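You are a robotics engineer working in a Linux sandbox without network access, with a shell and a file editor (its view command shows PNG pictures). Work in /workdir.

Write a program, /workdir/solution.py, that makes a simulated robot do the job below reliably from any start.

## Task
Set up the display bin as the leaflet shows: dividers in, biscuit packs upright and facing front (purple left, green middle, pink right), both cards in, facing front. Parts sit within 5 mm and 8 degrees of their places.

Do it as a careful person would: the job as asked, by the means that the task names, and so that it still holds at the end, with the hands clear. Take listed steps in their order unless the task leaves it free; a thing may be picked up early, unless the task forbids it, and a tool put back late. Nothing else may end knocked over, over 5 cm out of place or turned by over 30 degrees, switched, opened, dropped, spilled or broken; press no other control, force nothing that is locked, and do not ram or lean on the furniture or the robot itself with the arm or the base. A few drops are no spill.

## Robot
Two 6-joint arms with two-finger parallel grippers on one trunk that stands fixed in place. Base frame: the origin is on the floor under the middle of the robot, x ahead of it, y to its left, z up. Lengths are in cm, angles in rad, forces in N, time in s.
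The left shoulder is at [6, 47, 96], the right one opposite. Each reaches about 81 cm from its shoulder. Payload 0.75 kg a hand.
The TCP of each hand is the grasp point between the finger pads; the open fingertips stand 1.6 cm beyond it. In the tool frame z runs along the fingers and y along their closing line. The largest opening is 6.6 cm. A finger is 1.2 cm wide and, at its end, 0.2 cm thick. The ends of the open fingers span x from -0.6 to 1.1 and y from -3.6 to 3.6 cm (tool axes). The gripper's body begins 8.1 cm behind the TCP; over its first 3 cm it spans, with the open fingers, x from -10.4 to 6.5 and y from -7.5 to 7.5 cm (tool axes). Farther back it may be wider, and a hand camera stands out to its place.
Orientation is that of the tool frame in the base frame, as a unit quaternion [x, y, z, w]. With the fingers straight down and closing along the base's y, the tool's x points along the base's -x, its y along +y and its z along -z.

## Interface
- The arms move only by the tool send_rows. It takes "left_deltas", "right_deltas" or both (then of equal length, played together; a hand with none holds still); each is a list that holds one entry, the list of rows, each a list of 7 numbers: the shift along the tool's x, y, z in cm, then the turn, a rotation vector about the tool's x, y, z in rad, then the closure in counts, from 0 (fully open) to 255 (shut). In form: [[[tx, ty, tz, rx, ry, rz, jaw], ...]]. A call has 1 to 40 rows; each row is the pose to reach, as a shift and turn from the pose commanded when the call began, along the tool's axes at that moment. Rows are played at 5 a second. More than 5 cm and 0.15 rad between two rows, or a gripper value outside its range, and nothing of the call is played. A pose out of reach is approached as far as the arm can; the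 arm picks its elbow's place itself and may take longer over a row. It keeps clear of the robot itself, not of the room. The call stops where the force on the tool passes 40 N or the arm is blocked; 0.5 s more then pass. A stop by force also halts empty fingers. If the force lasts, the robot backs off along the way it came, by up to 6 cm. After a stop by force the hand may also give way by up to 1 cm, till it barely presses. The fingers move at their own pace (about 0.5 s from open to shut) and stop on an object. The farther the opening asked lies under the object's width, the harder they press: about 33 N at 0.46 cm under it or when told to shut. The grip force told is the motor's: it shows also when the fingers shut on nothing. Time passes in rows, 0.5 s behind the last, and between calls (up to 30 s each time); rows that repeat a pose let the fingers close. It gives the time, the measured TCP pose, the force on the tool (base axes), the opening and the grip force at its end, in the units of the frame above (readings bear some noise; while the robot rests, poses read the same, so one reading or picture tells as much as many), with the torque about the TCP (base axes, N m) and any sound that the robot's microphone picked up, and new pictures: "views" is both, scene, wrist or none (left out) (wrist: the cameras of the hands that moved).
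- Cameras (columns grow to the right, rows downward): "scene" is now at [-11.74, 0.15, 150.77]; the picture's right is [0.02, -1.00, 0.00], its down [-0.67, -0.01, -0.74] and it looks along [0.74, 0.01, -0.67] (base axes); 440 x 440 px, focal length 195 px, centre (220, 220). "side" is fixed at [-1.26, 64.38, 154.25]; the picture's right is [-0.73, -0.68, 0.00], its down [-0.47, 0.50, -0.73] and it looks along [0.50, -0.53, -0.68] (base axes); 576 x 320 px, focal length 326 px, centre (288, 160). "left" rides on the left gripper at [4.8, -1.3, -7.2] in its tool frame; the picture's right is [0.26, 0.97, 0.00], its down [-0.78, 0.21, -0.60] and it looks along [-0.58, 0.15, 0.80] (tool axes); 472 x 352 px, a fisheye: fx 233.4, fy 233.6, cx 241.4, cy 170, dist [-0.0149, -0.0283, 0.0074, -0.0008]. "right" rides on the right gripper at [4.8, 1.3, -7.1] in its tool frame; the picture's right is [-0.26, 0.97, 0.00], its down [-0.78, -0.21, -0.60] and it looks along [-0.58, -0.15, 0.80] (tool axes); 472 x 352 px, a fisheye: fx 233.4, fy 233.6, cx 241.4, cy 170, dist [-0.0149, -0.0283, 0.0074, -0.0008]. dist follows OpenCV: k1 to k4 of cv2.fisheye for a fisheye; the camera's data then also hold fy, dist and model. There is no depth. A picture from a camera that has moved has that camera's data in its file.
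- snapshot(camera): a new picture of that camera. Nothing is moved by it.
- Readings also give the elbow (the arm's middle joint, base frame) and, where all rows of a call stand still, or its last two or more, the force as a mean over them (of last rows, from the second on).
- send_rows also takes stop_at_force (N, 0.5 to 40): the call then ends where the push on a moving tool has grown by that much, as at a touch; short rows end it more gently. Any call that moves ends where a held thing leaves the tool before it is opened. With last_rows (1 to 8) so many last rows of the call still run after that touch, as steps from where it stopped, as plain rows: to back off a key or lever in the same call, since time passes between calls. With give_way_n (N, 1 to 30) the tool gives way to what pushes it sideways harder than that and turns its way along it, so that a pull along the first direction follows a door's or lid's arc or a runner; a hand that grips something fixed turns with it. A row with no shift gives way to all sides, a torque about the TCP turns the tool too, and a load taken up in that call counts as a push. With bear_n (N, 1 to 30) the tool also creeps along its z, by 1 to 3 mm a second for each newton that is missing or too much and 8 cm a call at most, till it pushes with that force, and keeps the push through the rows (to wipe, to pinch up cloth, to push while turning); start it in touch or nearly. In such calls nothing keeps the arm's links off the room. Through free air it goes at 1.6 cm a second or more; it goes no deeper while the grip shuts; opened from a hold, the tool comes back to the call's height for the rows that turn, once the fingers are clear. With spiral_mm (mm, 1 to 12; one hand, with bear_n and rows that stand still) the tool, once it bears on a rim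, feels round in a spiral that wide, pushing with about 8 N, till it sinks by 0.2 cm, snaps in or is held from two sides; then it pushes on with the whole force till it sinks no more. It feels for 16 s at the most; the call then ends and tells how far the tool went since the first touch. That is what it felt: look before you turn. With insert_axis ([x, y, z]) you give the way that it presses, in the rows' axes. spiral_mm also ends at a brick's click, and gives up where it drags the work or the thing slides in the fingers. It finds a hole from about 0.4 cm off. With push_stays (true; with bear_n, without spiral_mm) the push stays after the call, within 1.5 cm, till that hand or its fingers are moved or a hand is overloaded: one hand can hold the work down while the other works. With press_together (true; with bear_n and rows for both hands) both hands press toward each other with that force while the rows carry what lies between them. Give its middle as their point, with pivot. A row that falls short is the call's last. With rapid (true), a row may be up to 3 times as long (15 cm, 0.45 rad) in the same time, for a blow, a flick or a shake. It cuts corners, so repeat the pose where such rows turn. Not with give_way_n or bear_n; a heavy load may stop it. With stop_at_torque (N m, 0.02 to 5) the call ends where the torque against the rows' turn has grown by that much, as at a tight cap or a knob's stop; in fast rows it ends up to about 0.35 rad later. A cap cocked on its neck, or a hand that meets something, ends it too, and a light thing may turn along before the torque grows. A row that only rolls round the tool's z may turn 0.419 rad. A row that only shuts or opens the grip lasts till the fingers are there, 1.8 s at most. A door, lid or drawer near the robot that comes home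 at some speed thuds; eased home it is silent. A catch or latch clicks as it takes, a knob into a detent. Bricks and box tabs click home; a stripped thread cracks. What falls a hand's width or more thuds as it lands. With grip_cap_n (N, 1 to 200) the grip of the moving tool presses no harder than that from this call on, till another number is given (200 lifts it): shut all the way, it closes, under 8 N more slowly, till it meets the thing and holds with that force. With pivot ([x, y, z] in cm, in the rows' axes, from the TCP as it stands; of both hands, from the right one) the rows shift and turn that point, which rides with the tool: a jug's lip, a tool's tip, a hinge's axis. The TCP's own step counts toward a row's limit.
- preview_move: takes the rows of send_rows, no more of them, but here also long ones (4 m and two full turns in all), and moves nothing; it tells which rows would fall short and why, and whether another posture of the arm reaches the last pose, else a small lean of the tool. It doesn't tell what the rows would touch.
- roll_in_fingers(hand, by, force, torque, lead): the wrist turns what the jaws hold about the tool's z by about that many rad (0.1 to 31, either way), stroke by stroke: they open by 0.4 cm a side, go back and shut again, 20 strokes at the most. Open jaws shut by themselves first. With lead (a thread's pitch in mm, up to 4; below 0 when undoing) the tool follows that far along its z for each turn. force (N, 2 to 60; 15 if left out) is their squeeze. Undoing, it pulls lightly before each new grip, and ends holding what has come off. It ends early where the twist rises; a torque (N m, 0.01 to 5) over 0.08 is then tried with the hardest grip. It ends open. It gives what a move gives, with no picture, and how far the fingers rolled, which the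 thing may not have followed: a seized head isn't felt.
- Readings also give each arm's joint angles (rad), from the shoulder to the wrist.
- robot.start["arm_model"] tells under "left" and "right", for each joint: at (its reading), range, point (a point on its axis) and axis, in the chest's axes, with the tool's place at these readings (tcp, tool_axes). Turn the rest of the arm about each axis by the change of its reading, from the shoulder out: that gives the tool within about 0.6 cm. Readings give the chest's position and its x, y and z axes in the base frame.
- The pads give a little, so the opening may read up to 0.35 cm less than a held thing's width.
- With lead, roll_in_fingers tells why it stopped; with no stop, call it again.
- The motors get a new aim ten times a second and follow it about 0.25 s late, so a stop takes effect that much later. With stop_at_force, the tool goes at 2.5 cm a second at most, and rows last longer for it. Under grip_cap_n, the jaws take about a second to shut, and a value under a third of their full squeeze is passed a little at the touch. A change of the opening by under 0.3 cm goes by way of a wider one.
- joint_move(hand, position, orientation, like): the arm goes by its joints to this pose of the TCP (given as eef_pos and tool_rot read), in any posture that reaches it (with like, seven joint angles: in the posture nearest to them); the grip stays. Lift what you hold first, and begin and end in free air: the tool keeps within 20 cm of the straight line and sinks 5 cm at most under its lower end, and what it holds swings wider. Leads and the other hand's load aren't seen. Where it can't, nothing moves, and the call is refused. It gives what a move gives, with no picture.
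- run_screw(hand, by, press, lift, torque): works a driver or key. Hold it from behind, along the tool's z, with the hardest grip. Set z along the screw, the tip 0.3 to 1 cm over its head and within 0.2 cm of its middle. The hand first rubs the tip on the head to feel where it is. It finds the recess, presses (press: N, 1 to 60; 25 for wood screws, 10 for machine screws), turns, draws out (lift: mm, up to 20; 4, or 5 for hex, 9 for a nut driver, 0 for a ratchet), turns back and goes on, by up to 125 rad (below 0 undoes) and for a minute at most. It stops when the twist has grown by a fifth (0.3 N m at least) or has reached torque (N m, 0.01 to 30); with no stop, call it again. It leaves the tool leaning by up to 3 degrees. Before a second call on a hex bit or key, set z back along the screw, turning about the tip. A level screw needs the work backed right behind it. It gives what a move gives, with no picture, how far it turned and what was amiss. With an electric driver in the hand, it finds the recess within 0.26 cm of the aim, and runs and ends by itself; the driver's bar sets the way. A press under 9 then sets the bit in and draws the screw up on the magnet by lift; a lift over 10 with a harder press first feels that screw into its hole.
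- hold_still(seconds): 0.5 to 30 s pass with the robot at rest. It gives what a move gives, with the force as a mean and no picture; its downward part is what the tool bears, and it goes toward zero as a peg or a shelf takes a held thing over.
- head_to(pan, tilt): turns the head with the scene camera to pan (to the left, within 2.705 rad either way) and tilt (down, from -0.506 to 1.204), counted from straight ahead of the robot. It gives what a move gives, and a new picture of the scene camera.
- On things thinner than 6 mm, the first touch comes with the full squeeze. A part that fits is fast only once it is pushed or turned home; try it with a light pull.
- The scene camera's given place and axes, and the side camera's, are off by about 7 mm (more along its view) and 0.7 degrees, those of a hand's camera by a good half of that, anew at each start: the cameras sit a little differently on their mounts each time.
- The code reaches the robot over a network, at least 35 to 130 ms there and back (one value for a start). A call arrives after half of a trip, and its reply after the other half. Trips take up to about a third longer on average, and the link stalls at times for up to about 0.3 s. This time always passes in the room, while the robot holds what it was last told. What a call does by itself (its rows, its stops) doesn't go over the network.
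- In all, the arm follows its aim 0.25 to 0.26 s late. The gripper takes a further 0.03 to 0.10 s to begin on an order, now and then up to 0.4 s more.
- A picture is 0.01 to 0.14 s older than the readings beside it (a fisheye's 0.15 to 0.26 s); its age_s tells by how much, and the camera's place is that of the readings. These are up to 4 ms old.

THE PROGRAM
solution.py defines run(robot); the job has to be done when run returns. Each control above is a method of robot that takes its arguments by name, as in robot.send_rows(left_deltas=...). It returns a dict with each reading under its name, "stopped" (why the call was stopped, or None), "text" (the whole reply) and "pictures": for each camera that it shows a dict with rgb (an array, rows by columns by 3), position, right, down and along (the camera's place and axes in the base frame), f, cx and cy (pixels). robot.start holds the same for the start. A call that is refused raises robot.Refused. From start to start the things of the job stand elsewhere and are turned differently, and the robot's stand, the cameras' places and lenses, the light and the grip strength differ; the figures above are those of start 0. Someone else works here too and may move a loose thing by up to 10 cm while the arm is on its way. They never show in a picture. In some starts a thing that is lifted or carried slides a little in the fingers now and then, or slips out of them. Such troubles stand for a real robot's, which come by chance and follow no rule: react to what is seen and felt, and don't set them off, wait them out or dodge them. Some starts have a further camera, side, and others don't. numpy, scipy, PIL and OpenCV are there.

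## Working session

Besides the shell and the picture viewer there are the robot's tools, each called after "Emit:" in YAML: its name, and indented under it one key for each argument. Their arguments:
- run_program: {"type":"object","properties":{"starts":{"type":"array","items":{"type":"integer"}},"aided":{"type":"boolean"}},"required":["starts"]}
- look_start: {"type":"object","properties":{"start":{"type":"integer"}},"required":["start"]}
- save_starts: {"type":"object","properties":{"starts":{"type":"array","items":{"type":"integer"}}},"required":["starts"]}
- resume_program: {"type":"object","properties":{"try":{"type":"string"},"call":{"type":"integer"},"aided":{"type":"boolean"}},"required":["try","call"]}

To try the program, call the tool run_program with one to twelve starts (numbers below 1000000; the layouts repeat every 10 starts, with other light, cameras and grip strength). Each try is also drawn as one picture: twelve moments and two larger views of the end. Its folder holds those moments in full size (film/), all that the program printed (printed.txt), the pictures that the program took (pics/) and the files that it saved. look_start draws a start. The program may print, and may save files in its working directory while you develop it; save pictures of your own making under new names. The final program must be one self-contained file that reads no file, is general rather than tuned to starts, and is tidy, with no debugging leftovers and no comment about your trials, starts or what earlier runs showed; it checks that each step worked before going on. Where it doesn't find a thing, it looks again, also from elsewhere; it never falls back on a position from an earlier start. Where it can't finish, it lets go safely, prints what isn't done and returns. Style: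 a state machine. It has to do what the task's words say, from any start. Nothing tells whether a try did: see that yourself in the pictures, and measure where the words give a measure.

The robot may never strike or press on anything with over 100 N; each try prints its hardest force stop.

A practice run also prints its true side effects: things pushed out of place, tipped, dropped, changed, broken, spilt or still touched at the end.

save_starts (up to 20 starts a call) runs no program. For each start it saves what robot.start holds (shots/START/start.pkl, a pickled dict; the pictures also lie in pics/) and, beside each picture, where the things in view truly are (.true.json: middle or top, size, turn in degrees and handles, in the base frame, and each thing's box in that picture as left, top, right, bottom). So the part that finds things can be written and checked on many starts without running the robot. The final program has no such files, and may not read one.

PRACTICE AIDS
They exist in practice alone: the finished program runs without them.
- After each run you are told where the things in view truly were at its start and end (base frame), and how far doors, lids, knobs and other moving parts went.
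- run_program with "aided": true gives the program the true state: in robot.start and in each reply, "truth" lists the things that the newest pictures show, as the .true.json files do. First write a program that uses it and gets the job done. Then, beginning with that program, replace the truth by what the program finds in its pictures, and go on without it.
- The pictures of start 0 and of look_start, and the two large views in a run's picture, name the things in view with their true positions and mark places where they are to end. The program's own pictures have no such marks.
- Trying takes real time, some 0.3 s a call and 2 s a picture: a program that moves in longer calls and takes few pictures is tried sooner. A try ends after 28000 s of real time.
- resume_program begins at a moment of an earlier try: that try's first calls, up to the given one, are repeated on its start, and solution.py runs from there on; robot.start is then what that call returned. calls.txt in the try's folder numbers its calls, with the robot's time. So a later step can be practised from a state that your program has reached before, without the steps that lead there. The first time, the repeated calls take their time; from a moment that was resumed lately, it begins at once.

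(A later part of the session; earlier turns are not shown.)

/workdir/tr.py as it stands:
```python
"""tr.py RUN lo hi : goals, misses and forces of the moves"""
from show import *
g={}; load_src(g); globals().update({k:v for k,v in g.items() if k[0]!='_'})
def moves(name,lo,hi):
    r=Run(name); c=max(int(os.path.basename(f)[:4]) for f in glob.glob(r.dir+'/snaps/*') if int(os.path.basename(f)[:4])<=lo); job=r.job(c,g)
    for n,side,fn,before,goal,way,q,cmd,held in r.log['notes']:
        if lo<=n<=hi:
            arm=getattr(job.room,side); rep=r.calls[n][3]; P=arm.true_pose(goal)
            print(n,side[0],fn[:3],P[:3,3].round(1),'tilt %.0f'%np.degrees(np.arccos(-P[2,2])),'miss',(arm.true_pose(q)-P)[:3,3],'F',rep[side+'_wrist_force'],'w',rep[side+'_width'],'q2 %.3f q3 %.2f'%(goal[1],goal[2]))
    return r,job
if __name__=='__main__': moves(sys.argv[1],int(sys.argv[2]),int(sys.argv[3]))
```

```bash
cd /workdir; ls runs | tail -15; wc -l src/*.py; cp -r src /tmp/src_051
```

```text
049_start65
049_start66
050_start52
051_start56
051_start64
051_start66
051_start68
051_start69
051_start70
051_start71
051_start72
051_start73
051_start74
051_start75
051_start76
   149 src/a_geom.py
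   256 src/b_arm.py
   262 src/c_vision.py
   378 src/d_shapes.py
   173 src/e_world.py
   471 src/f_room.py
   652 src/g_work.py
   413 src/h_job.py
  2754 total
```

```bash
cd /workdir; for d in runs/051_*; do echo $d $(grep -c '^placed' $d/trace.txt) $(grep -c give_up $d/trace.txt) $(wc -l < $d/calls.txt); done; cat runs/051_start72/printed.txt | head -30; head -c 600 runs/051_start72/trace.txt
```

```text
runs/051_start56 19 0 1095
runs/051_start64 19 0 1059
runs/051_start66 19 0 1060
runs/051_start68 19 0 1028
runs/051_start69 19 0 993
runs/051_start70 19 0 1053
runs/051_start71 19 0 1025
runs/051_start72 19 0 1443
runs/051_start73 19 0 1120
runs/051_start74 19 0 1035
runs/051_start75 19 0 992
runs/051_start76 19 0 1060
purple pack 4, insert: the purple pack 4 has slid too far in the fingers
purple pack 3, take_pack: the left fingers shut to 0.00 cm, not to 5.80
purple pack 3, take_pack: a pack is not where it was
push from [71.12 33.13] -66 expect [71.2  32.73] -52
calls 1443 pictures 219 robot time 2825.6 real 2302 cpu 274
== 0 choose t=0
== 0 calibrate t=0
== 32 survey t=40
  leaflet 0.97/305 [71.76  4.37 74.4 ] 0.7891059640859466
  rack 0.96/136 [-1.4 -0.   0.3  0.   0.   0.2]
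  plate 0 0.73/86 [-0.1 -0.1 -0.5 -4.2 -0.1  0. ]
  plate 1 0.99/159 [-0.   0.9 -2.7 -3.3 -0.1 -0.2]
  plate 2 0.96/140 [-0.1  0.8 -2.7 -4.  -0.1 -0. ]
  plate 3 0.87/143 [-0.5  0.1 -2.8 -5.5  0.   0. ]
== 103 choose t=200
== 103 pull_bin t=200
== 123 choose t=232
== 123 take_plate t=232
  rack 0.92/49 [ 0.6  0.   0.1 -0.   0.  -0.1]
  plate 0 0.81/55 [ 4.9  0.2 -0.8 -0.4  0.1  0. ]
  plate 1 0.90/67 [ 0.   0.3 -2.9 -6.  -0.3  0.1]
  pla
```

```bash
cd /workdir; cat src/h_job.py
```

```text
# ---------------------------------------------------------------- the job

# How many rounds, and how many troubles, one task may take before it is left undone.
MOST_ROUNDS, MOST_TROUBLES = 40, 8
# With so many tasks left undone, no more parts are set in.
MOST_UNDONE = 3


def lane(pose, low, high, margin):
    """An upright box around the given corners of a thing's frame."""
    return Solids.box([low[0] - margin, low[1] - margin, -200], [high[0] + margin, high[1] + margin, 200]).at(pose)


class Job:
    """The state machine. Each state is a method that returns the name of the next state."""

    def __init__(self, robot):
        self.room = Room(robot)
        self.work = Work(self.room)
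        self.state, self.undone = "choose", []
        self.rounds, self.troubles = Counter(), Counter()
        self.calibrated, self.cramped, self.written_off, self.failed_passes = False, False, 0, 0
        self.bin_home = self.rack_home = self.part = self.picker = None
        self.way = Solids()

    def step(self):
        try:
            self.state = getattr(self, self.state)()
        except (Trouble, self.room.robot.Refused) as trouble:
            print(f"{self.task}, {self.state}: {trouble}")
            self.troubles[self.task] += 1
            self.state = "choose" if self.state == "recover" else "recover"

    @property
    def place(self):
        """The next place to be filled."""
        return next((place for place in PLACES if place not in self.room.placed and place.name not in self.undone), None)

    @property
    def task(self):
        tasks = ["finding the bin and the rack"] * (not (self.room.bin and self.room.rack))
        tasks += [place.name for place in PLACES if place not in self.room.placed]
        tasks += ["putting the bin back"] * (self.bin_home is not None) + ["putting the rack back"] * (self.rack_home is not None)
        return next((task for task in tasks if task not in self.undone), "parking")

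    @property
    def bin_goal(self):
        """The pose of the bin while it is filled; the farther it is off the middle, the nearer it has to be."""
        room, pose = self.room, self.room.bin.pose
        x = NEAREST_X if self.cramped else WORKING_X - 0.35 * abs(pose[1, 3])
        return pose if self.bin_loaded or (room.holder and room.holder.held.kind in PLATES) else flat(x, pose[1, 3], room.table, heading(pose))

    @property
    def bin_loaded(self):
        return any(place.kind in FLAVOURS for place in self.room.placed)

    def lanes(self):
        """Where no pack is to be left lying."""
        room = self.room
        solids = lane(self.bin_goal, [-20, -13.3], [30, 13.3], 3.5)
        if room.stock or self.rack_home is not None:
            solids = solids + lane(shift(y=room.rack.pose[1, 3]), [50, -9], [90, 9], 3)
        return solids

    def blocked(self, solids):
        """Whether a pack lies in the way; it is then the part to work on, and is not to be laid down there again."""
        packs = [pack for pack in self.room.packs if solids.clearance(carry(pack.pose, pack.skin)) < 0]
        self.part, self.picker = min(packs, key=lambda pack: pack.pose[0, 3], default=None), None
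        self.way = self.way + solids if packs else Solids()
        return bool(packs)

    def reach(self, arm, place, grip):
        """By how many cm the arm reaches a place, and the way down to it, with this grip on the part."""
        return min(arm.reserve(raised(self.bin_goal @ place.seat @ grip, cm)) for cm in (0, place.approach))

    def least_reach(self, place):
        """The reach to ask for at a place: less than usual where no grip of either arm has that much."""
        return min(0.5, max(self.reach(arm, place, grip) for arm in self.room.arms for grip in setting_grips(place.kind, arm)) - 0.3)

    def choices(self, arm, place):
        """The grips with which an arm can set a part into its place."""
        least = self.least_reach(place)
        return [grip for grip in setting_grips(place.kind, arm) if self.reach(arm, place, grip) > least]

    def ready(self, arm):
        """Whether an arm holds the next part in a way that lets it set it in."""
        place, grip = self.place, inv(arm.held.grasp)
        return (place is not None and arm.held.kind == place.kind and place.admits(grip)
                and self.reach(arm, place, grip) > self.least_reach(place) - 1.2)

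    def plate_choices(self, arm, index):
        """The grips on a plate in the rack that also serve at its place in the bin, or all where none does."""
        kind = STOCK[index]
        place = self.place if kind == self.place.kind else [place for place in PLACES if place.kind == kind][STOCK[:index].count(kind)]
        return self.choices(arm, place) or setting_grips(kind, arm)

    def rack_cost(self, arm):
        """Gives, for a pose of the rack, by how much its plates are out of reach."""
        choices = {index: self.plate_choices(arm, index) for index in self.room.stock}
        return lambda pose: max(1.0 - min(1.0, max(arm.reserve(pose @ shift(TIPPING) @ groove(index, lean=TIPPED) @ grip) for grip in grips))
                                for index, grips in choices.items())

    def lying_cost(self, arm, part, clutter):
        """Gives, for a pose of a lying part, how far it is from one in which it can be picked up.

        A card has to stick out over the table's edge with one end, slanting toward the robot, so that it can be pinched.
        """
        room, rim, length = self.room, part.skin, part.half[0]
        grips = passing_grips(arm)[:1] + SQUARE_GRIPS[-6:] if part.kind in FLAVOURS else EDGE_GRIPS

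        def cost(pose):
            overlap, far = -clutter.clearance(carry(raised(pose, 1 - part.rest), rim)), np.linalg.norm(pose[:2, 3] - arm.shoulder[:2])
            if part.kind in CARDS:
                inward, askew = (inv(room.brink) @ pose)[1, 3], pose[:3, 0] @ [0.87, 0.5 * arm.sign, 0]
                return (abs(inward - 0.33 * length) + 0.8 * length * askew ** 2 + 0.5 * max(0, abs(pose[0, 3] - 45.5) - 1.5)
                        + 20 * max(0, 1.1 - inward) + 3 * max(0, overlap + 0.1))
            outward = max(0, far - 74.5, abs(pose[1, 3] - room.bin.pose[1, 3]) - 49) + 0.15 * max(0, far - 70)
            return 2 * max(0, overlap) + 2 * outward + 0.1 * far * (part.kind in PLATES) - handiest(arm, pose, grips, clutter)[0]
        return cost

    # ------------------------------------------------------------ states

    def choose(self):
        room, place, task = self.room, self.place, self.task
        self.rounds[task] += 1
        if self.rounds[task] > MOST_ROUNDS or self.troubles[task] > MOST_TROUBLES:
            return "give_up"
        if not room.bin or not room.rack:
            return "finish" if self.undone else "survey" if self.calibrated else "calibrate"
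        if room.bin_in_doubt:
            return "find_bin"
        if room.holder:
            return "insert" if self.ready(room.holder) else "hand_over"
        if len(room.missing) > self.written_off:
            return "search"
        if place is None:
            return {"putting the bin back": "return_bin", "putting the rack back": "return_rack", "parking": "finish"}[task]
        if not -3 < room.bin.pose[0, 3] - self.bin_goal[0, 3] < 0.8:
            return "shift_pack" if self.blocked(lane(self.bin_goal, [-10.7, -13.3], [0, 13.3], 2.0)) else "pull_bin"
        self.part = next((plate for plate in room.strays if plate.kind == place.kind), None)
        return "take_pack" if place.kind in FLAVOURS else "take_stray" if self.part else "take_plate"

    def calibrate(self):
        room = self.room
        for arm in room.arms:
            room.park(arm)
        for arm in room.arms:
            views = []
            room.travel(arm, posture(arm, SURVEY[self.troubles[self.task] % len(SURVEY)]))
            for opening in (1.2, 3.0, 4.8, WIDEST):
                arm.grip(opening)
                views.append(room.look(arm))
            if not calibrate_mount(arm, views):
                raise Trouble(f"the {arm.side} camera does not show the fingers")
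        self.calibrated = True
        return "survey"

    def survey(self):
        room, views = self.room, []
        for arm in room.arms:
            for view in room.tour(arm):
                room.observe(view)
                views.append(view)
            for x, y, side in ((-3, 3, (-0.7, 0.2, 1)), (0, 6, (0.1, 0.8, 1)), (0, 0, (-0.4, 0.4, 1))) if room.bin else ():
                for view in room.views_of(arm, carry(room.bin.pose, [x, y * arm.sign, 2]), [side], 22):
                    room.observe(view)
            room.park(arm)
        for view in views:
            view.refresh()
        if not room.bin:
            raise Trouble("the bin is not to be seen")
        room.sight_leaflet(views)
        if not room.sight_rack([view for view in views if spot_rack(view, room.table)][:3], 5):
            raise Trouble("the rack is not to be seen")
        return "choose"

    def search(self):
        """Looks for missing parts: plates at the rack, and then anything around the last lead and over the whole table."""
        room, tried = self.room, []

        def views():
            first = room.left if room.lead is None else room.nearer(room.lead)
            if room.lead is not None:
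                x, y = room.lead[:2, 3]
                yield from room.views_of(first, [x, y, room.table], ((-0.6, 0.4, 1), (-0.6, -0.3, 1)), 28)
                for aside in (0, 10, -10) if x < 36 else ():
                    yield from room.views_of(first, [18, y + aside, room.table], [(0.8, 0.1, 1)], 20)
            if set(room.missing) & set(PLATES):
                yield from room.views_of(room.nearer(room.rack.pose), room.rack.pose[:3, 3], ((-1, 0, 1), (-0.5, 0.6, 1)), 30)
            for arm in (first, first.partner):
                yield from room.tour(arm)
                room.park(arm)

        for view in views():
            room.observe(view)
            for kind in set(room.missing) & set(PLATES):
                for guess in room.spot_strays(view, kind):
                    if kind in room.missing and all(apart(guess, other)[0] > 5 for other in tried):
                        tried.append(guess)
                        room.find_stray(kind, guess)
            if len(room.missing) <= self.written_off:
                break
        self.written_off = len(room.missing)
        return "choose"

    def search_again(self):
        """Starts over in the search for the part that is needed now, having moved any pack that may hide it."""
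        self.written_off = 0
        self.troubles[self.task] += 2
        self.part, self.picker = next((pack for pack in self.room.packs if pack.pose[2, 3] > self.room.table + 1.4), None), None
        print(f"{self.task}: no such part is to be seen")
        return "shift_pack" if self.part else "choose"

    def find_bin(self):
        room = self.room
        self.work.look_at_bin(room.holder.partner if room.holder else room.arms[self.troubles[self.task] % 2])
        return "choose"

    def pull_bin(self):
        if self.bin_home is None:
            self.bin_home = self.room.bin.pose
        self.work.pull_bin(self.bin_goal)
        return "choose"

    def take_plate(self):
        room = self.room
        arm = room.nearer(room.rack.pose)
        index = min((index for index, plate in room.stock.items() if plate.kind == self.place.kind), default=None)
        if index is None:
            return "search_again"
        self.work.look_at_rack()
        if self.rack_cost(arm)(room.rack.pose) > 0.6:
            return "pull_rack"
        pose = room.rack.pose @ shift(TIPPING) @ groove(index, lean=TIPPED)
        grip = max(self.plate_choices(arm, index), key=lambda grip: min(arm.reserve(pose @ grip), 0.3))
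        self.work.pick_plate(arm, index, grip)
        return "choose"

    def take_stray(self):
        """Picks up a fallen plate, or has it pushed to where it can be picked up."""
        room, plate = self.room, self.part
        clutter, grips = room.clutter([plate]) + room.top, stray_grips(plate)
        arm, (spare, grip) = max(((arm, handiest(arm, plate.lying, grips, clutter)) for arm in room.arms), key=lambda pair: pair[1][0])
        print("  spare %.2f" % spare, arm.side, next(i for i, g in enumerate(grips) if g is grip))
        if spare < -0.2:
            return "push_part"
        self.work.pick_stray(arm, plate, grip)
        self.failed_passes, self.cramped = 0, False
        return "choose"

    def pull_rack(self):
        """Draws the rack nearer by the top edge of a plate in it."""
        room = self.room
        arm, start, reach = room.nearer(room.rack.pose), room.rack.pose, self.rack_cost(room.nearer(room.rack.pose))
        if self.rack_home is None:
            self.rack_home = start
        plate = max(room.stock.values(), key=lambda plate: plate.kind == "divider")
        length, height, thickness = PLATES[plate.kind][0]
        back = (carry(inv(start) @ plate.pose, [0, height, -thickness]), np.array([-1, 0, 0]), 0.6 * length)
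        fixed = room.clutter([room.rack, *room.stock.values(), *room.packs]) + room.top

        def cost(pose):
            rim = carry(pose, grid([-6, -2, 2, 6], [-9, 9], [1]))
            return (reach(pose) + 0.04 * abs(wrap(heading(pose) - heading(self.rack_home)))
                    + 0.15 * abs(pose[1, 3] - self.rack_home[1, 3]) + max(0, 1.5 - fixed.clearance(rim)))

        path, poses = plan_push(arm, start, [back], 8.0, 1.6, cost, fixed)
        if not path:
            raise Trouble("no pull brings the rack nearer")
        swept = [lane(pose, [-6.1, -6], [6.1, 6], 1.5) + lane(pose, [-2, -9], [5, 9], 1) for pose in poses[2:]]
        if self.blocked(sum(swept, Solids())):
            return "shift_pack"
        self.work.push(arm, path)
        room.move_rack(poses[-2])
        return "choose"

    def take_pack(self):
        """Picks the handiest pack of the next flavour, or has it moved to where it can be picked."""
        room, options = self.room, []
        pickers = [arm.partner for arm in room.arms if self.choices(arm, self.place)]
        for pack in room.packs:
            if pack.kind == self.place.kind:
                picker = max(pickers, key=lambda arm: arm is room.nearer(pack.pose))
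                spare, grip = handiest(picker, pack.lying, passing_grips(picker), room.clutter([pack]) + room.top)
                across = spare < 0 and picker is not room.nearer(pack.pose)
                options.append(((pack.setbacks // 2 + across, -spare), pack, picker, spare, grip))
        if not options:
            return "search_again"
        _, self.part, self.picker, spare, grip = min(options, key=lambda option: option[0])
        if spare < 0 or room.cover(self.part):
            return "shift_pack"
        self.work.pick_pack(self.picker, self.part, grip)
        self.failed_passes = 0
        return "choose"

    def shift_pack(self):
        """Picks a pack, or the one that lies on it, in any way, to lay it down elsewhere."""
        room = self.room
        pack = self.part = room.cover(self.part) or self.part
        arm = room.nearer(pack.pose)
        spare, grip = handiest(arm, pack.lying, SHIFTING_GRIPS, room.clutter([pack]) + room.top)
        if spare < -min(0.1 + 0.2 * pack.setbacks, 0.55):
            return "push_part"
        self.work.pick_pack(arm, pack, grip)
        return "put_down"

    def put_down(self):
        arm = self.room.holder
        spot = self.work.free_spot(arm, self.picker, Solids()) if self.picker is arm.partner else None
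        for keep_clear in (self.lanes(), lane(self.bin_goal, [-10.7, -13.3], [30, 13.3], 2.0)):
            spot = self.work.free_spot(arm, arm, keep_clear + self.way) if spot is None else spot
        if spot is None:
            raise Trouble("there is no free spot on the table")
        self.work.put_down(arm, spot)
        return "choose"

    def push_part(self):
        """Pushes a part that no grip fits into a better pose, or clears a pack next to it away."""
        room, part = self.room, self.part
        arm, clutter = room.nearer(part.pose), room.clutter([part])
        if part.kind in PLATES and not (self.cramped or self.bin_loaded) and room.bin.solids.clearance(carry(part.pose, part.skin)) < 8:
            self.cramped = True
            return "choose"
        if part.kind in CARDS and (room.brink is None or room.nearer(room.brink) is not arm):
            room.find_brink(arm)
            return "choose"
        if self.work.nudge(arm, part, self.lying_cost(arm, part, clutter)):
            return "choose"
        near = [pack for pack in room.packs if pack is not part and apart(pack.pose, part.pose)[0] < part.half[0] + 10
                and handiest(room.nearer(pack.pose), pack.lying, SHIFTING_GRIPS, room.clutter([pack]))[0] >= -0.1]
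        if not near:
            raise Trouble(f"a {part.kind} part lies where it cannot be got at")
        self.part, self.picker = min(near, key=lambda pack: apart(pack.pose, part.pose)[0]), None
        return "shift_pack"

    def hand_over(self):
        """Passes the held part to the other hand: with a grip that can set it in, or else with one that leads to such a grip."""
        giver, grips = self.room.holder, []
        thing, taker = giver.held, giver.partner
        lay_down = thing.by_edges and thing.kind in FLAVOURS
        if self.place and thing.kind == self.place.kind:
            grips, own = self.choices(taker, self.place), self.choices(giver, self.place)
            if not lay_down:
                grips += sorted(holding_grips(thing.kind), key=lambda grip: not any(hands_apart(thing.kind, grip, each) for each in own))
        options = list(itertools.islice(self.work.passes(giver, grips), self.failed_passes + 1))
        if not options:
            return "put_down" if lay_down else "let_go"
        self.failed_passes += 1
        self.work.hand_over(giver, *options[-1])
        self.failed_passes = 0
        return "choose"

    def let_go(self):
        self.work.let_go(self.room.holder)
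        return "choose"

    def insert(self):
        arm = self.room.holder
        self.work.insert(arm, self.place)
        self.room.park(arm)
        return "choose"

    def return_bin(self):
        if self.blocked(lane(self.bin_home, [-25, -13.3], [10.8, 13.3], 1.0)):
            return "shift_pack"
        self.work.push_bin(self.bin_home)
        self.bin_home = None
        return "choose"

    def return_rack(self):
        room, home = self.room, self.rack_home
        self.work.look_at_rack()

        def cost(pose):
            return apart(pose, home)[0] + 0.15 * apart(pose, home)[1]

        if cost(room.rack.pose) < 2.0:
            self.rack_home = None
            return "choose"
        arm = room.nearer(room.rack.pose)
        path, poses = plan_push(arm, room.rack.pose, box_faces(RACK, RACK[2], 1.2), 8.0, 1.0, cost, room.clutter([room.rack]))
        if not path:
            raise Trouble("no push brings the rack home")
        self.work.push(arm, path)
        room.move_rack(poses[-2])
        return "choose"

    def recover(self):
        if self.part:
            self.part.setbacks += 1
        for arm in sorted(self.room.arms, key=lambda arm: arm.held is not None):
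            self.work.get_clear(arm)
        return "choose"

    def give_up(self):
        """Leaves the present task undone."""
        task = self.task
        self.undone.append(task)
        while len(self.undone) >= MOST_UNDONE and self.place:
            self.undone.append(self.place.name)
        return None if task == "parking" else "choose"

    def finish(self):
        for arm in self.room.arms:
            self.room.park(arm)
        return None


def run(robot):
    job = Job(robot)
    while job.state:
        job.step()
    print("Not done: " + ", ".join(job.undone) if job.undone else "The display bin is set up.")
```

```bash
cd /workdir; grep -E '^==|^placed|slid|shut' runs/051_start72/trace.txt | grep -v choose | awk '{printf "%s | ", $0}' | cut -c1-6000
```

```text
== 0 calibrate t=0 | == 32 survey t=40 | == 103 pull_bin t=200 | == 123 take_plate t=232 | == 126 pull_rack t=238 | == 130 take_plate t=253 | == 133 pull_rack t=258 | == 133 shift_pack t=258 | == 140 put_down t=272 | == 147 take_plate t=285 | == 150 pull_rack t=291 | == 154 take_plate t=306 | == 157 pull_rack t=310 | == 157 shift_pack t=310 | == 165 put_down t=325 | == 171 take_plate t=335 | == 174 pull_rack t=341 | == 174 shift_pack t=341 | == 181 put_down t=353 | == 188 take_plate t=368 | == 192 pull_rack t=379 | == 196 take_plate t=392 | == 199 pull_rack t=397 | == 199 shift_pack t=397 | == 207 put_down t=416 | == 213 take_plate t=426 | == 217 pull_rack t=436 | == 221 take_plate t=450 | == 232 insert t=469 | placed left divider 0.98/50 [ 0.9  1.7 -0.3  0.2  0.6 -0.3] | == 265 take_plate t=526 | == 275 insert t=544 | placed right divider 0.95/74 [ 0.5  2.   0.3 -0.8  0.3 -0.4] | == 304 take_pack t=590 | == 313 hand_over t=604 | == 325 insert t=630 | placed purple pack 5 0.97/37 [-0.5 -1.6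  0.2  1.1 -1.4  0.7] | == 345 take_pack t=665 | == 352 hand_over t=678 | == 365 hand_over t=707 | == 375 hand_over t=731 | == 385 hand_over t=750 | == 399 hand_over t=785 | == 408 hand_over t=804 | == 420 hand_over t=836 | == 429 hand_over t=855 | == 441 hand_over t=887 | == 450 hand_over t=905 | == 463 hand_over t=940 | == 472 hand_over t=958 | == 483 hand_over t=989 | == 492 hand_over t=1008 | == 504 hand_over t=1040 | == 513 hand_over t=1058 | == 524 hand_over t=1090 | == 533 hand_over t=1108 | == 544 hand_over t=1139 | == 553 hand_over t=1157 | == 565 hand_over t=1189 | == 574 hand_over t=1207 | == 586 hand_over t=1239 | == 595 hand_over t=1258 | == 607 hand_over t=1290 | == 616 insert t=1308 | purple pack 4, insert: the purple pack 4 has slid too far in the fingers | == 639 recover t=1351 | == 644 hand_over t=1364 | == 655 hand_over t=1392 | == 664 hand_over t=1410 | == 675 hand_over t=1442 | == 684 insert t=1460 | placed purple pack 4 0.92/39 [-2.8 -1.2 -0.3  0.5 -0.4  0.7] | == 705 take_pack t=1511 | purple pack 3, take_pack: the left fingers shut to 0.00 cm, not to 5.80 | == 711 recover t=1526 | == 714 take_pack t=1531 | == 720 recover t=1540 | == 722 search t=1544 | == 725 take_pack t=1547 | == 735 hand_over t=1563 | == 745 insert t=1582 | placed purple pack 3 0.93/33 [ 1.2 -1.1 -0.8  0.2  0.1 -0. ] | == 773 take_pack t=1624 | == 780 hand_over t=1635 | == 791 insert t=1659 | placed purple pack 2 0.92/33 [ 1.2 -0.8 -0.7 -0.  -0.9  0.3] | == 811 take_pack t=1693 | == 811 shift_pack t=1693 | == 811 push_part t=1693 | == 818 take_pack t=1708 | == 818 shift_pack t=1708 | == 825 put_down t=1719 | == 832 take_pack t=1735 | == 841 hand_over t=1748 | == 853 insert t=1772 | placed purple pack 1 0.91/33 [ 0.9 -0.8 -0.4  0.1 -0.7  0.3] | == 889 take_pack t=1823 | == 896 hand_over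 t=1838 | == 906 insert t=1859 | placed green pack 5 0.96/38 [ 2.1 -1.6  0.4  0.8  1.5 -0.5] | == 926 take_pack t=1896 | == 936 hand_over t=1914 | == 946 insert t=1934 | placed green pack 4 0.92/38 [ 0.9 -1.2  0.2  0.3  1.1  0. ] | == 974 take_pack t=1974 | == 981 hand_over t=1987 | == 991 insert t=2005 | placed green pack 3 0.94/33 [ 2.5 -0.3  0.6  0.3  0.6 -0.3] | == 1010 take_pack t=2039 | == 1018 hand_over t=2052 | == 1029 insert t=2078 | placed green pack 2 0.89/33 [-0.6 -0.5 -0.3  0.1 -0.8  0.5] | == 1049 take_pack t=2110 | == 1058 hand_over t=2126 | == 1069 insert t=2146 | placed green pack 1 0.86/33 [-0.9 -0.3 -0.1  0.2 -0.9  0.4] | == 1089 take_pack t=2178 | == 1097 hand_over t=2191 | == 1108 insert t=2218 | placed pink pack 5 1.00/32 [-0.2 -1.3 -0.7  0.3  0.   0.2] | == 1129 take_pack t=2255 | == 1137 hand_over t=2272 | == 1147 insert t=2292 | placed pink pack 4 0.91/33 [ 0.1 -0.5  0.1  0.2  0.7 -0.1] | == 1167 take_pack t=2326 | == 1179 hand_over t=2342 | == 1190 insert t=2366 | placed pink pack 3 0.92/33 [-0.1 -0.3 -0.   0.4 -0.7 -0.1] | == 1210 take_pack t=2399 | == 1217 hand_over t=2412 | == 1228 insert t=2432 | placed pink pack 2 0.95/33 [ 0.5 -0.6 -0.9  0.1  0.3  0.2] | == 1244 take_pack t=2462 | == 1244 shift_pack t=2462 | == 1251 put_down t=2474 | == 1257 take_pack t=2482 | == 1265 hand_over t=2494 | == 1276 insert t=2518 | placed pink pack 1 0.81/33 [ 1.7 -0.6  0.1  0.2  1.1 -0.6] | == 1295 take_plate t=2552 | == 1307 insert t=2571 | placed price ticket 1.00/66 [-0.3  0.8 -0.3  0.3 -0.3  0.2] | == 1335 take_plate t=2629 | == 1346 insert t=2648 | placed header card 0.72/88 [ 0.4  1.7  0.4 -0.8  0.5 -0.4] | == 1371 return_bin t=2692 | == 1403 return_rack t=2743 | == 1410 return_rack t=2759 | == 1417 return_rack t=2772 | == 1424 return_rack t=2786 | == 1431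 return_rack t=2799 | == 1438 return_rack t=2814 | == 1441 finish t=2818 | 
```

```bash
cd /workdir; cat t57.py; python t57.py 051_start72 365 375 385 399 408 420 429 441 450 463 616 644 664 684 2>&1 | tail -50; awk '/== 345 take_pack/,/== 463 hand_over/' runs/051_start72/trace.txt | cut -c1-150
```

```text
from tr import *
r=Run(sys.argv[1])
for c in map(int,sys.argv[2:]):
    job=r.job(c,g); room=job.room; arm=room.holder; place=job.place; grip=inv(arm.held.grasp)
    tips, body = carry(place.seat @ grip, fingers(2 * BOXES[place.kind][1][2])), carry(place.seat @ grip, HAND_SKIN)
    beside = (np.abs(tips[:, 1] - place.seat[1, 3]) > SLOT - 0.2)
    print(c,arm.side,place.name,'admits',place.admits(grip),'body %.2f'%(body[:,2].min()-WALL+.4),'tips %.2f'%(tips[:,2]-np.where(beside,WALL,place.ledge-.3)).min(),'reach %.2f least %.2f'%(job.reach(arm,place,grip),job.least_reach(place)),'tip',carry(grip,TIP).round(2),'tilt %.0f'%np.degrees(np.arctan2(grip[0,2],-grip[1,2])),[len(job.choices(a,place)) for a in room.arms], job.bin_goal[:3,3].round(1))
365 right purple pack 4 admits False body 1.25 tips -0.01 reach 0.83 least 0.50 tip [1.33 1.05 0.01] tilt -33 [7, 1] [41.9  0.1 74.1]
375 left purple pack 4 admits False body -9.22 tips -5.54 reach 3.13 least 0.50 tip [-1.4   0.05 -0.06] tilt 90 [7, 1] [41.9  0.1 74.1]
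385 right purple pack 4 admits False body 1.05 tips -0.20 reach 0.65 least 0.50 tip [ 1.16  0.87 -0.14] tilt -33 [7, 1] [41.9  0.1 74.1]
399 left purple pack 4 admits False body -9.36 tips -5.71 reach 3.11 least 0.50 tip [-1.77 -0.16 -0.07] tilt 90 [7, 1] [41.9  0.1 74.1]
408 right purple pack 4 admits False body 1.06 tips -0.17 reach 0.76 least 0.50 tip [1.05 0.89 0.07] tilt -33 [7, 1] [41.9  0.1 74.1]
420 left purple pack 4 admits False body -9.29 tips -5.65 reach 3.29 least 0.50 tip [-1.8  -0.13  0.07] tilt 90 [7, 1] [41.9  0.1 74.1]
429 right purple pack 4 admits False body 1.08 tips -0.17 reach 0.69 least 0.50 tip [1.17 0.89 0.02] tilt -33 [7, 1] [41.9  0.1 74.1]
441 left purple pack 4 admits False body -9.24 tips -5.58 reach 3.20 least 0.50 tip [-1.68  0.   -0.01] tilt 90 [7, 1] [41.9  0.1 74.1]
450 right purple pack 4 admits False body 1.01 tips -0.24 reach 0.72 least 0.50 tip [ 1.21  0.83 -0.05] tilt -33 [7, 1] [41.9  0.1 74.1]
463 left purple pack 4 admits False body -9.14 tips -5.46 reach 3.15 least 0.50 tip [-1.33  0.13 -0.14] tilt 90 [7, 1] [41.9  0.1 74.1]
616 right purple pack 4 admits True body 0.92 tips 0.03 reach 0.55 least 0.50 tip [ 1.06  0.7  -0.11] tilt -33 [7, 1] [41.9  0.1 74.1]
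644 right purple pack 4 admits False body 0.72 tips -0.07 reach 0.79 least 0.50 tip [ 0.92  0.67 -0.03] tilt -34 [7, 1] [41.9  0.  74.1]
664 right purple pack 4 admits False body 0.88 tips -0.36 reach 0.66 least 0.50 tip [ 1.08  0.7  -0.18] tilt -33 [7, 1] [41.9  0.  74.1]
684 right purple pack 4 admits True body 1.01 tips 0.12 reach 0.49 least 0.50 tip [ 0.89  0.8  -0.13] tilt -33 [7, 1] [41.9  0.  74.1]
== 345 take_pack t=665
== 352 choose t=678
== 352 hand_over t=678
  grasp 1.00/32 [ 1.2 -0.9 -0.   0.2  0.   0.3] 5.74
  grasp 1.00/41 [-1.1 -2.8 -1.1  0.   0.3 -0.3] 2.04
== 365 choose t=707
== 365 hand_over t=707
  grasp 1.00/49 [-0.3  0.9 -0.1  0.   0.  -0.2] 2.04
== 375 choose t=731
== 375 hand_over t=731
  grasp 0.98/48 [ 0.4  1.5 -0.2  0.  -0.   0.2] 2.07
== 385 choose t=750
== 385 hand_over t=750
  grasp 1.00/48 [ 0.2  1.8 -0.2  0.   0.  -0.5] 2.04
== 399 choose t=785
== 399 hand_over t=785
  grasp 1.00/50 [-0.3 -3.1 -0.1  0.  -0.  -0. ] 2.04
== 408 choose t=804
== 408 hand_over t=804
  grasp 1.00/47 [ 0.4  1.5 -0.1  0.   0.   0. ] 2.04
== 420 choose t=836
== 420 hand_over t=836
  grasp 1.00/48 [-0.2 -0.8 -0.1  0.  -0.   0.2] 2.04
== 429 choose t=855
== 429 hand_over t=855
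  grasp 1.00/47 [ 0.2  2.6 -0.1  0.   0.  -0.5] 2.04
== 441 choose t=887
== 441 hand_over t=887
  grasp 1.00/49 [-0.4 -2.6 -0.1  0.  -0.   0.2] 2.04
== 450 choose t=905
== 450 hand_over t=905
  grasp 1.00/48 [-0.2  0.5 -0.1  0.   0.  -0. ] 2.04
== 463 choose t=940
== 463 hand_over t=940
```

```bash
cd /workdir; cat src/e_world.py
```

```text
# ---------------------------------------------------------------- what is known


class Thing:
    """Something of the job. While a hand holds it, grasp is its pose in the tool frame."""

    def __init__(self, kind, pose):
        self.kind, self.pose, self.grasp = kind, pose, None
        self.rest = 1.03 if kind in FLAVOURS else 0.15 if kind in PLATES else 0.0
        self.credit = self.setbacks = 0
        self.way_round_known = True

    @property
    def shape(self):
        return SHAPES[self.kind] if self.way_round_known else plate_shape(self.kind)

    @property
    def skin(self):
        return skin(*BOXES[self.kind], 2.0)

    @property
    def half(self):
        return np.asarray(BOXES[self.kind][1])

    @property
    def flip(self):
        """The turn that brings a lying thing's z up."""
        return turn("x", 0 if self.pose[2, 2] > 0 else 180)

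    @property
    def lying(self):
        return self.pose @ self.flip

    @property
    def by_edges(self):
        """Whether it is held by two edges and not by its faces."""
        return abs(self.grasp[1, 2]) < 0.7

    @property
    def width(self):
        """The thing's size along the closing line of the hand that holds it."""
        return 2 * self.half[1 if self.by_edges else 2]

    @property
    def solids(self):
        return SOLIDS[self.kind].at(self.pose)


class Calibration:
    """A Kalman filter over both arms' errors, the table's height and the things that lie still on it."""

    def __init__(self, arms, table):
        self.arms, self.marks = arms, []
        self.fixed = len(arms) * len(ERROR_SIZES) + 1
        self.mean = np.r_[np.zeros(self.fixed - 1), table]
        self.cov = np.eye(self.fixed)

    @property
    def table(self):
        return self.mean[self.fixed - 1]

    def terms(self, arm):
        first = self.arms.index(arm) * len(ERROR_SIZES)
        return slice(first, first + len(ERROR_SIZES))

    def place(self, thing):
        first = self.fixed + 3 * self.marks.index(thing)
        return slice(first, first + 3)

    def grow(self, mean, sigma):
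        self.mean = np.r_[self.mean, mean]
        self.cov = np.pad(self.cov, (0, len(mean))) + np.diag(np.r_[np.zeros(len(self.cov)), sigma] ** 2)

    def shrink(self, part):
        self.mean = np.delete(self.mean, part)
        self.cov = np.delete(np.delete(self.cov, part, 0), part, 1)

    def release(self, *things):
        """Forgets that things lie still (all of them if none is named)."""
        for thing in things or list(self.marks):
            if thing in self.marks:
                self.shrink(self.place(thing))
                self.marks.remove(thing)

    def loosen(self, thing, cm, degrees):
        """Allows that a thing may have been moved by about this much."""
        if thing in self.marks:
            self.cov[self.place(thing), self.place(thing)] += np.diag([cm, cm, degrees]) ** 2

    def effects(self, view):
        """The shift and turn of the view's camera for each error of its arm."""
        arm = view.arm
        poses = [arm.true_pose(view.q, arm.error + step) @ arm.mount
                 for step in np.r_[[0 * arm.error], 0.01 * np.eye(len(arm.error))]]
        return np.array([np.r_[(P - poses[0])[:3, 3], rotvec(P[:3, :3] @ poses[0][:3, :3].T)] for P in poses[1:]]).T / 0.01

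    def doubt(self, view):
        """How far off the camera's height over the table and its tilt may be, in cm and in degrees."""
        J = np.zeros((6, len(self.mean)))
        J[:, self.terms(view.arm)], J[2, self.fixed - 1] = self.effects(view), -1
        sigma = np.sqrt(np.diag(J @ self.cov @ J.T))
        return sigma[2] + 0.1, np.degrees(sigma[3:5].max()) + 0.2

    def fuse(self, view, sightings):
        """Takes in (thing, fit) pairs of one view. Returns the things that do rest flat on the table."""
        arm, effects, to_camera = view.arm, self.effects(view), inv(view.pose)
        for thing, fit in sightings:
            if thing not in self.marks:
                self.marks.append(thing)
                self.grow([*fit.pose[:2, 3], heading(fit.pose)], [20, 20, 60])
        self.grow(np.zeros(6), spread(0.05, 0.1))

        def camera(mean):
            pose = arm.true_pose(view.q, mean[self.terms(arm)]) @ arm.mount
            return frame(rot(mean[-3:]) @ pose[:3, :3], pose[:3, 3] + mean[-6:-3])

        def resting(thing, mean):
            x, y, degrees = mean[self.place(thing)]
            return flat(x, y, mean[self.fixed - 1] + thing.rest, degrees) @ thing.flip

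        def update(thing, seen, noise):
            mean = self.mean
            for _ in range(3):
                eye, pose = camera(mean), resting(thing, mean)
                lever = np.eye(6)
                lever[:3, 3:] = np.cross(np.eye(3), pose[:3, 3] - eye[:3, 3]).T
                J = np.zeros((6, len(mean)))
                J[:, self.terms(arm)], J[:, -6:], J[2, self.fixed - 1] = lever @ effects, lever, -1
                J[[0, 1, 5], self.place(thing)] = -np.diag([1, 1, np.radians(1)])
                J = np.kron(np.eye(2), pose[:3, :3].T) @ J
                miss = to_six(inv(pose) @ eye @ seen) - J @ (mean - self.mean)
                weight = np.linalg.inv(J @ self.cov @ J.T + noise)
                gain = self.cov @ J.T @ weight
                mean = self.mean - gain @ miss
            if miss @ weight @ miss > 25:
                return False
            self.mean, self.cov = mean, self.cov - gain @ J @ self.cov
            self.cov = (self.cov + self.cov.T) / 2
            return True

        agreed = []
        for thing, fit in sorted(sightings, key=lambda pair: -pair[1].hits):
            noise = np.linalg.inv(fit.information + np.diag(spread(5.0, 20.0) ** -2))
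            seen = to_camera @ fit.pose @ from_six(-noise @ fit.slope)
            noise = noise + np.diag(spread(0.04, 0.2 if thing.kind == "bin" else 0.8) ** 2)
            if not update(thing, seen, noise):
                self.loosen(thing, 20.0, 60.0)
                if not update(thing, seen, noise):
                    thing.pose = fit.pose
                    continue
            agreed.append(thing)
        view.pose = camera(self.mean)
        self.shrink(slice(-6, None))
        for thing, _ in sightings:
            if thing not in agreed:
                self.release(thing)
        for thing in self.marks:
            thing.pose = resting(thing, self.mean)
        for each in self.arms:
            each.error = self.mean[self.terms(each)]
        return agreed


def calibrate_mount(arm, views):
    """Finds where the camera truly sits on the hand from the fingers in its pictures."""
    to_camera = inv(arm.mount)
    fit = Fit(lambda eye, view: finger_edges(view.width).at(to_camera), views, arm.mount, spread(0.4, 0.4),
              (30, 25, 20, 14, 10, 6, 4, 3, 3), own=True)
    if fit.score > 0.5:
        arm.mount = arm.mount @ inv(fit.pose) @ arm.mount
    return fit.score > 0.5
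```

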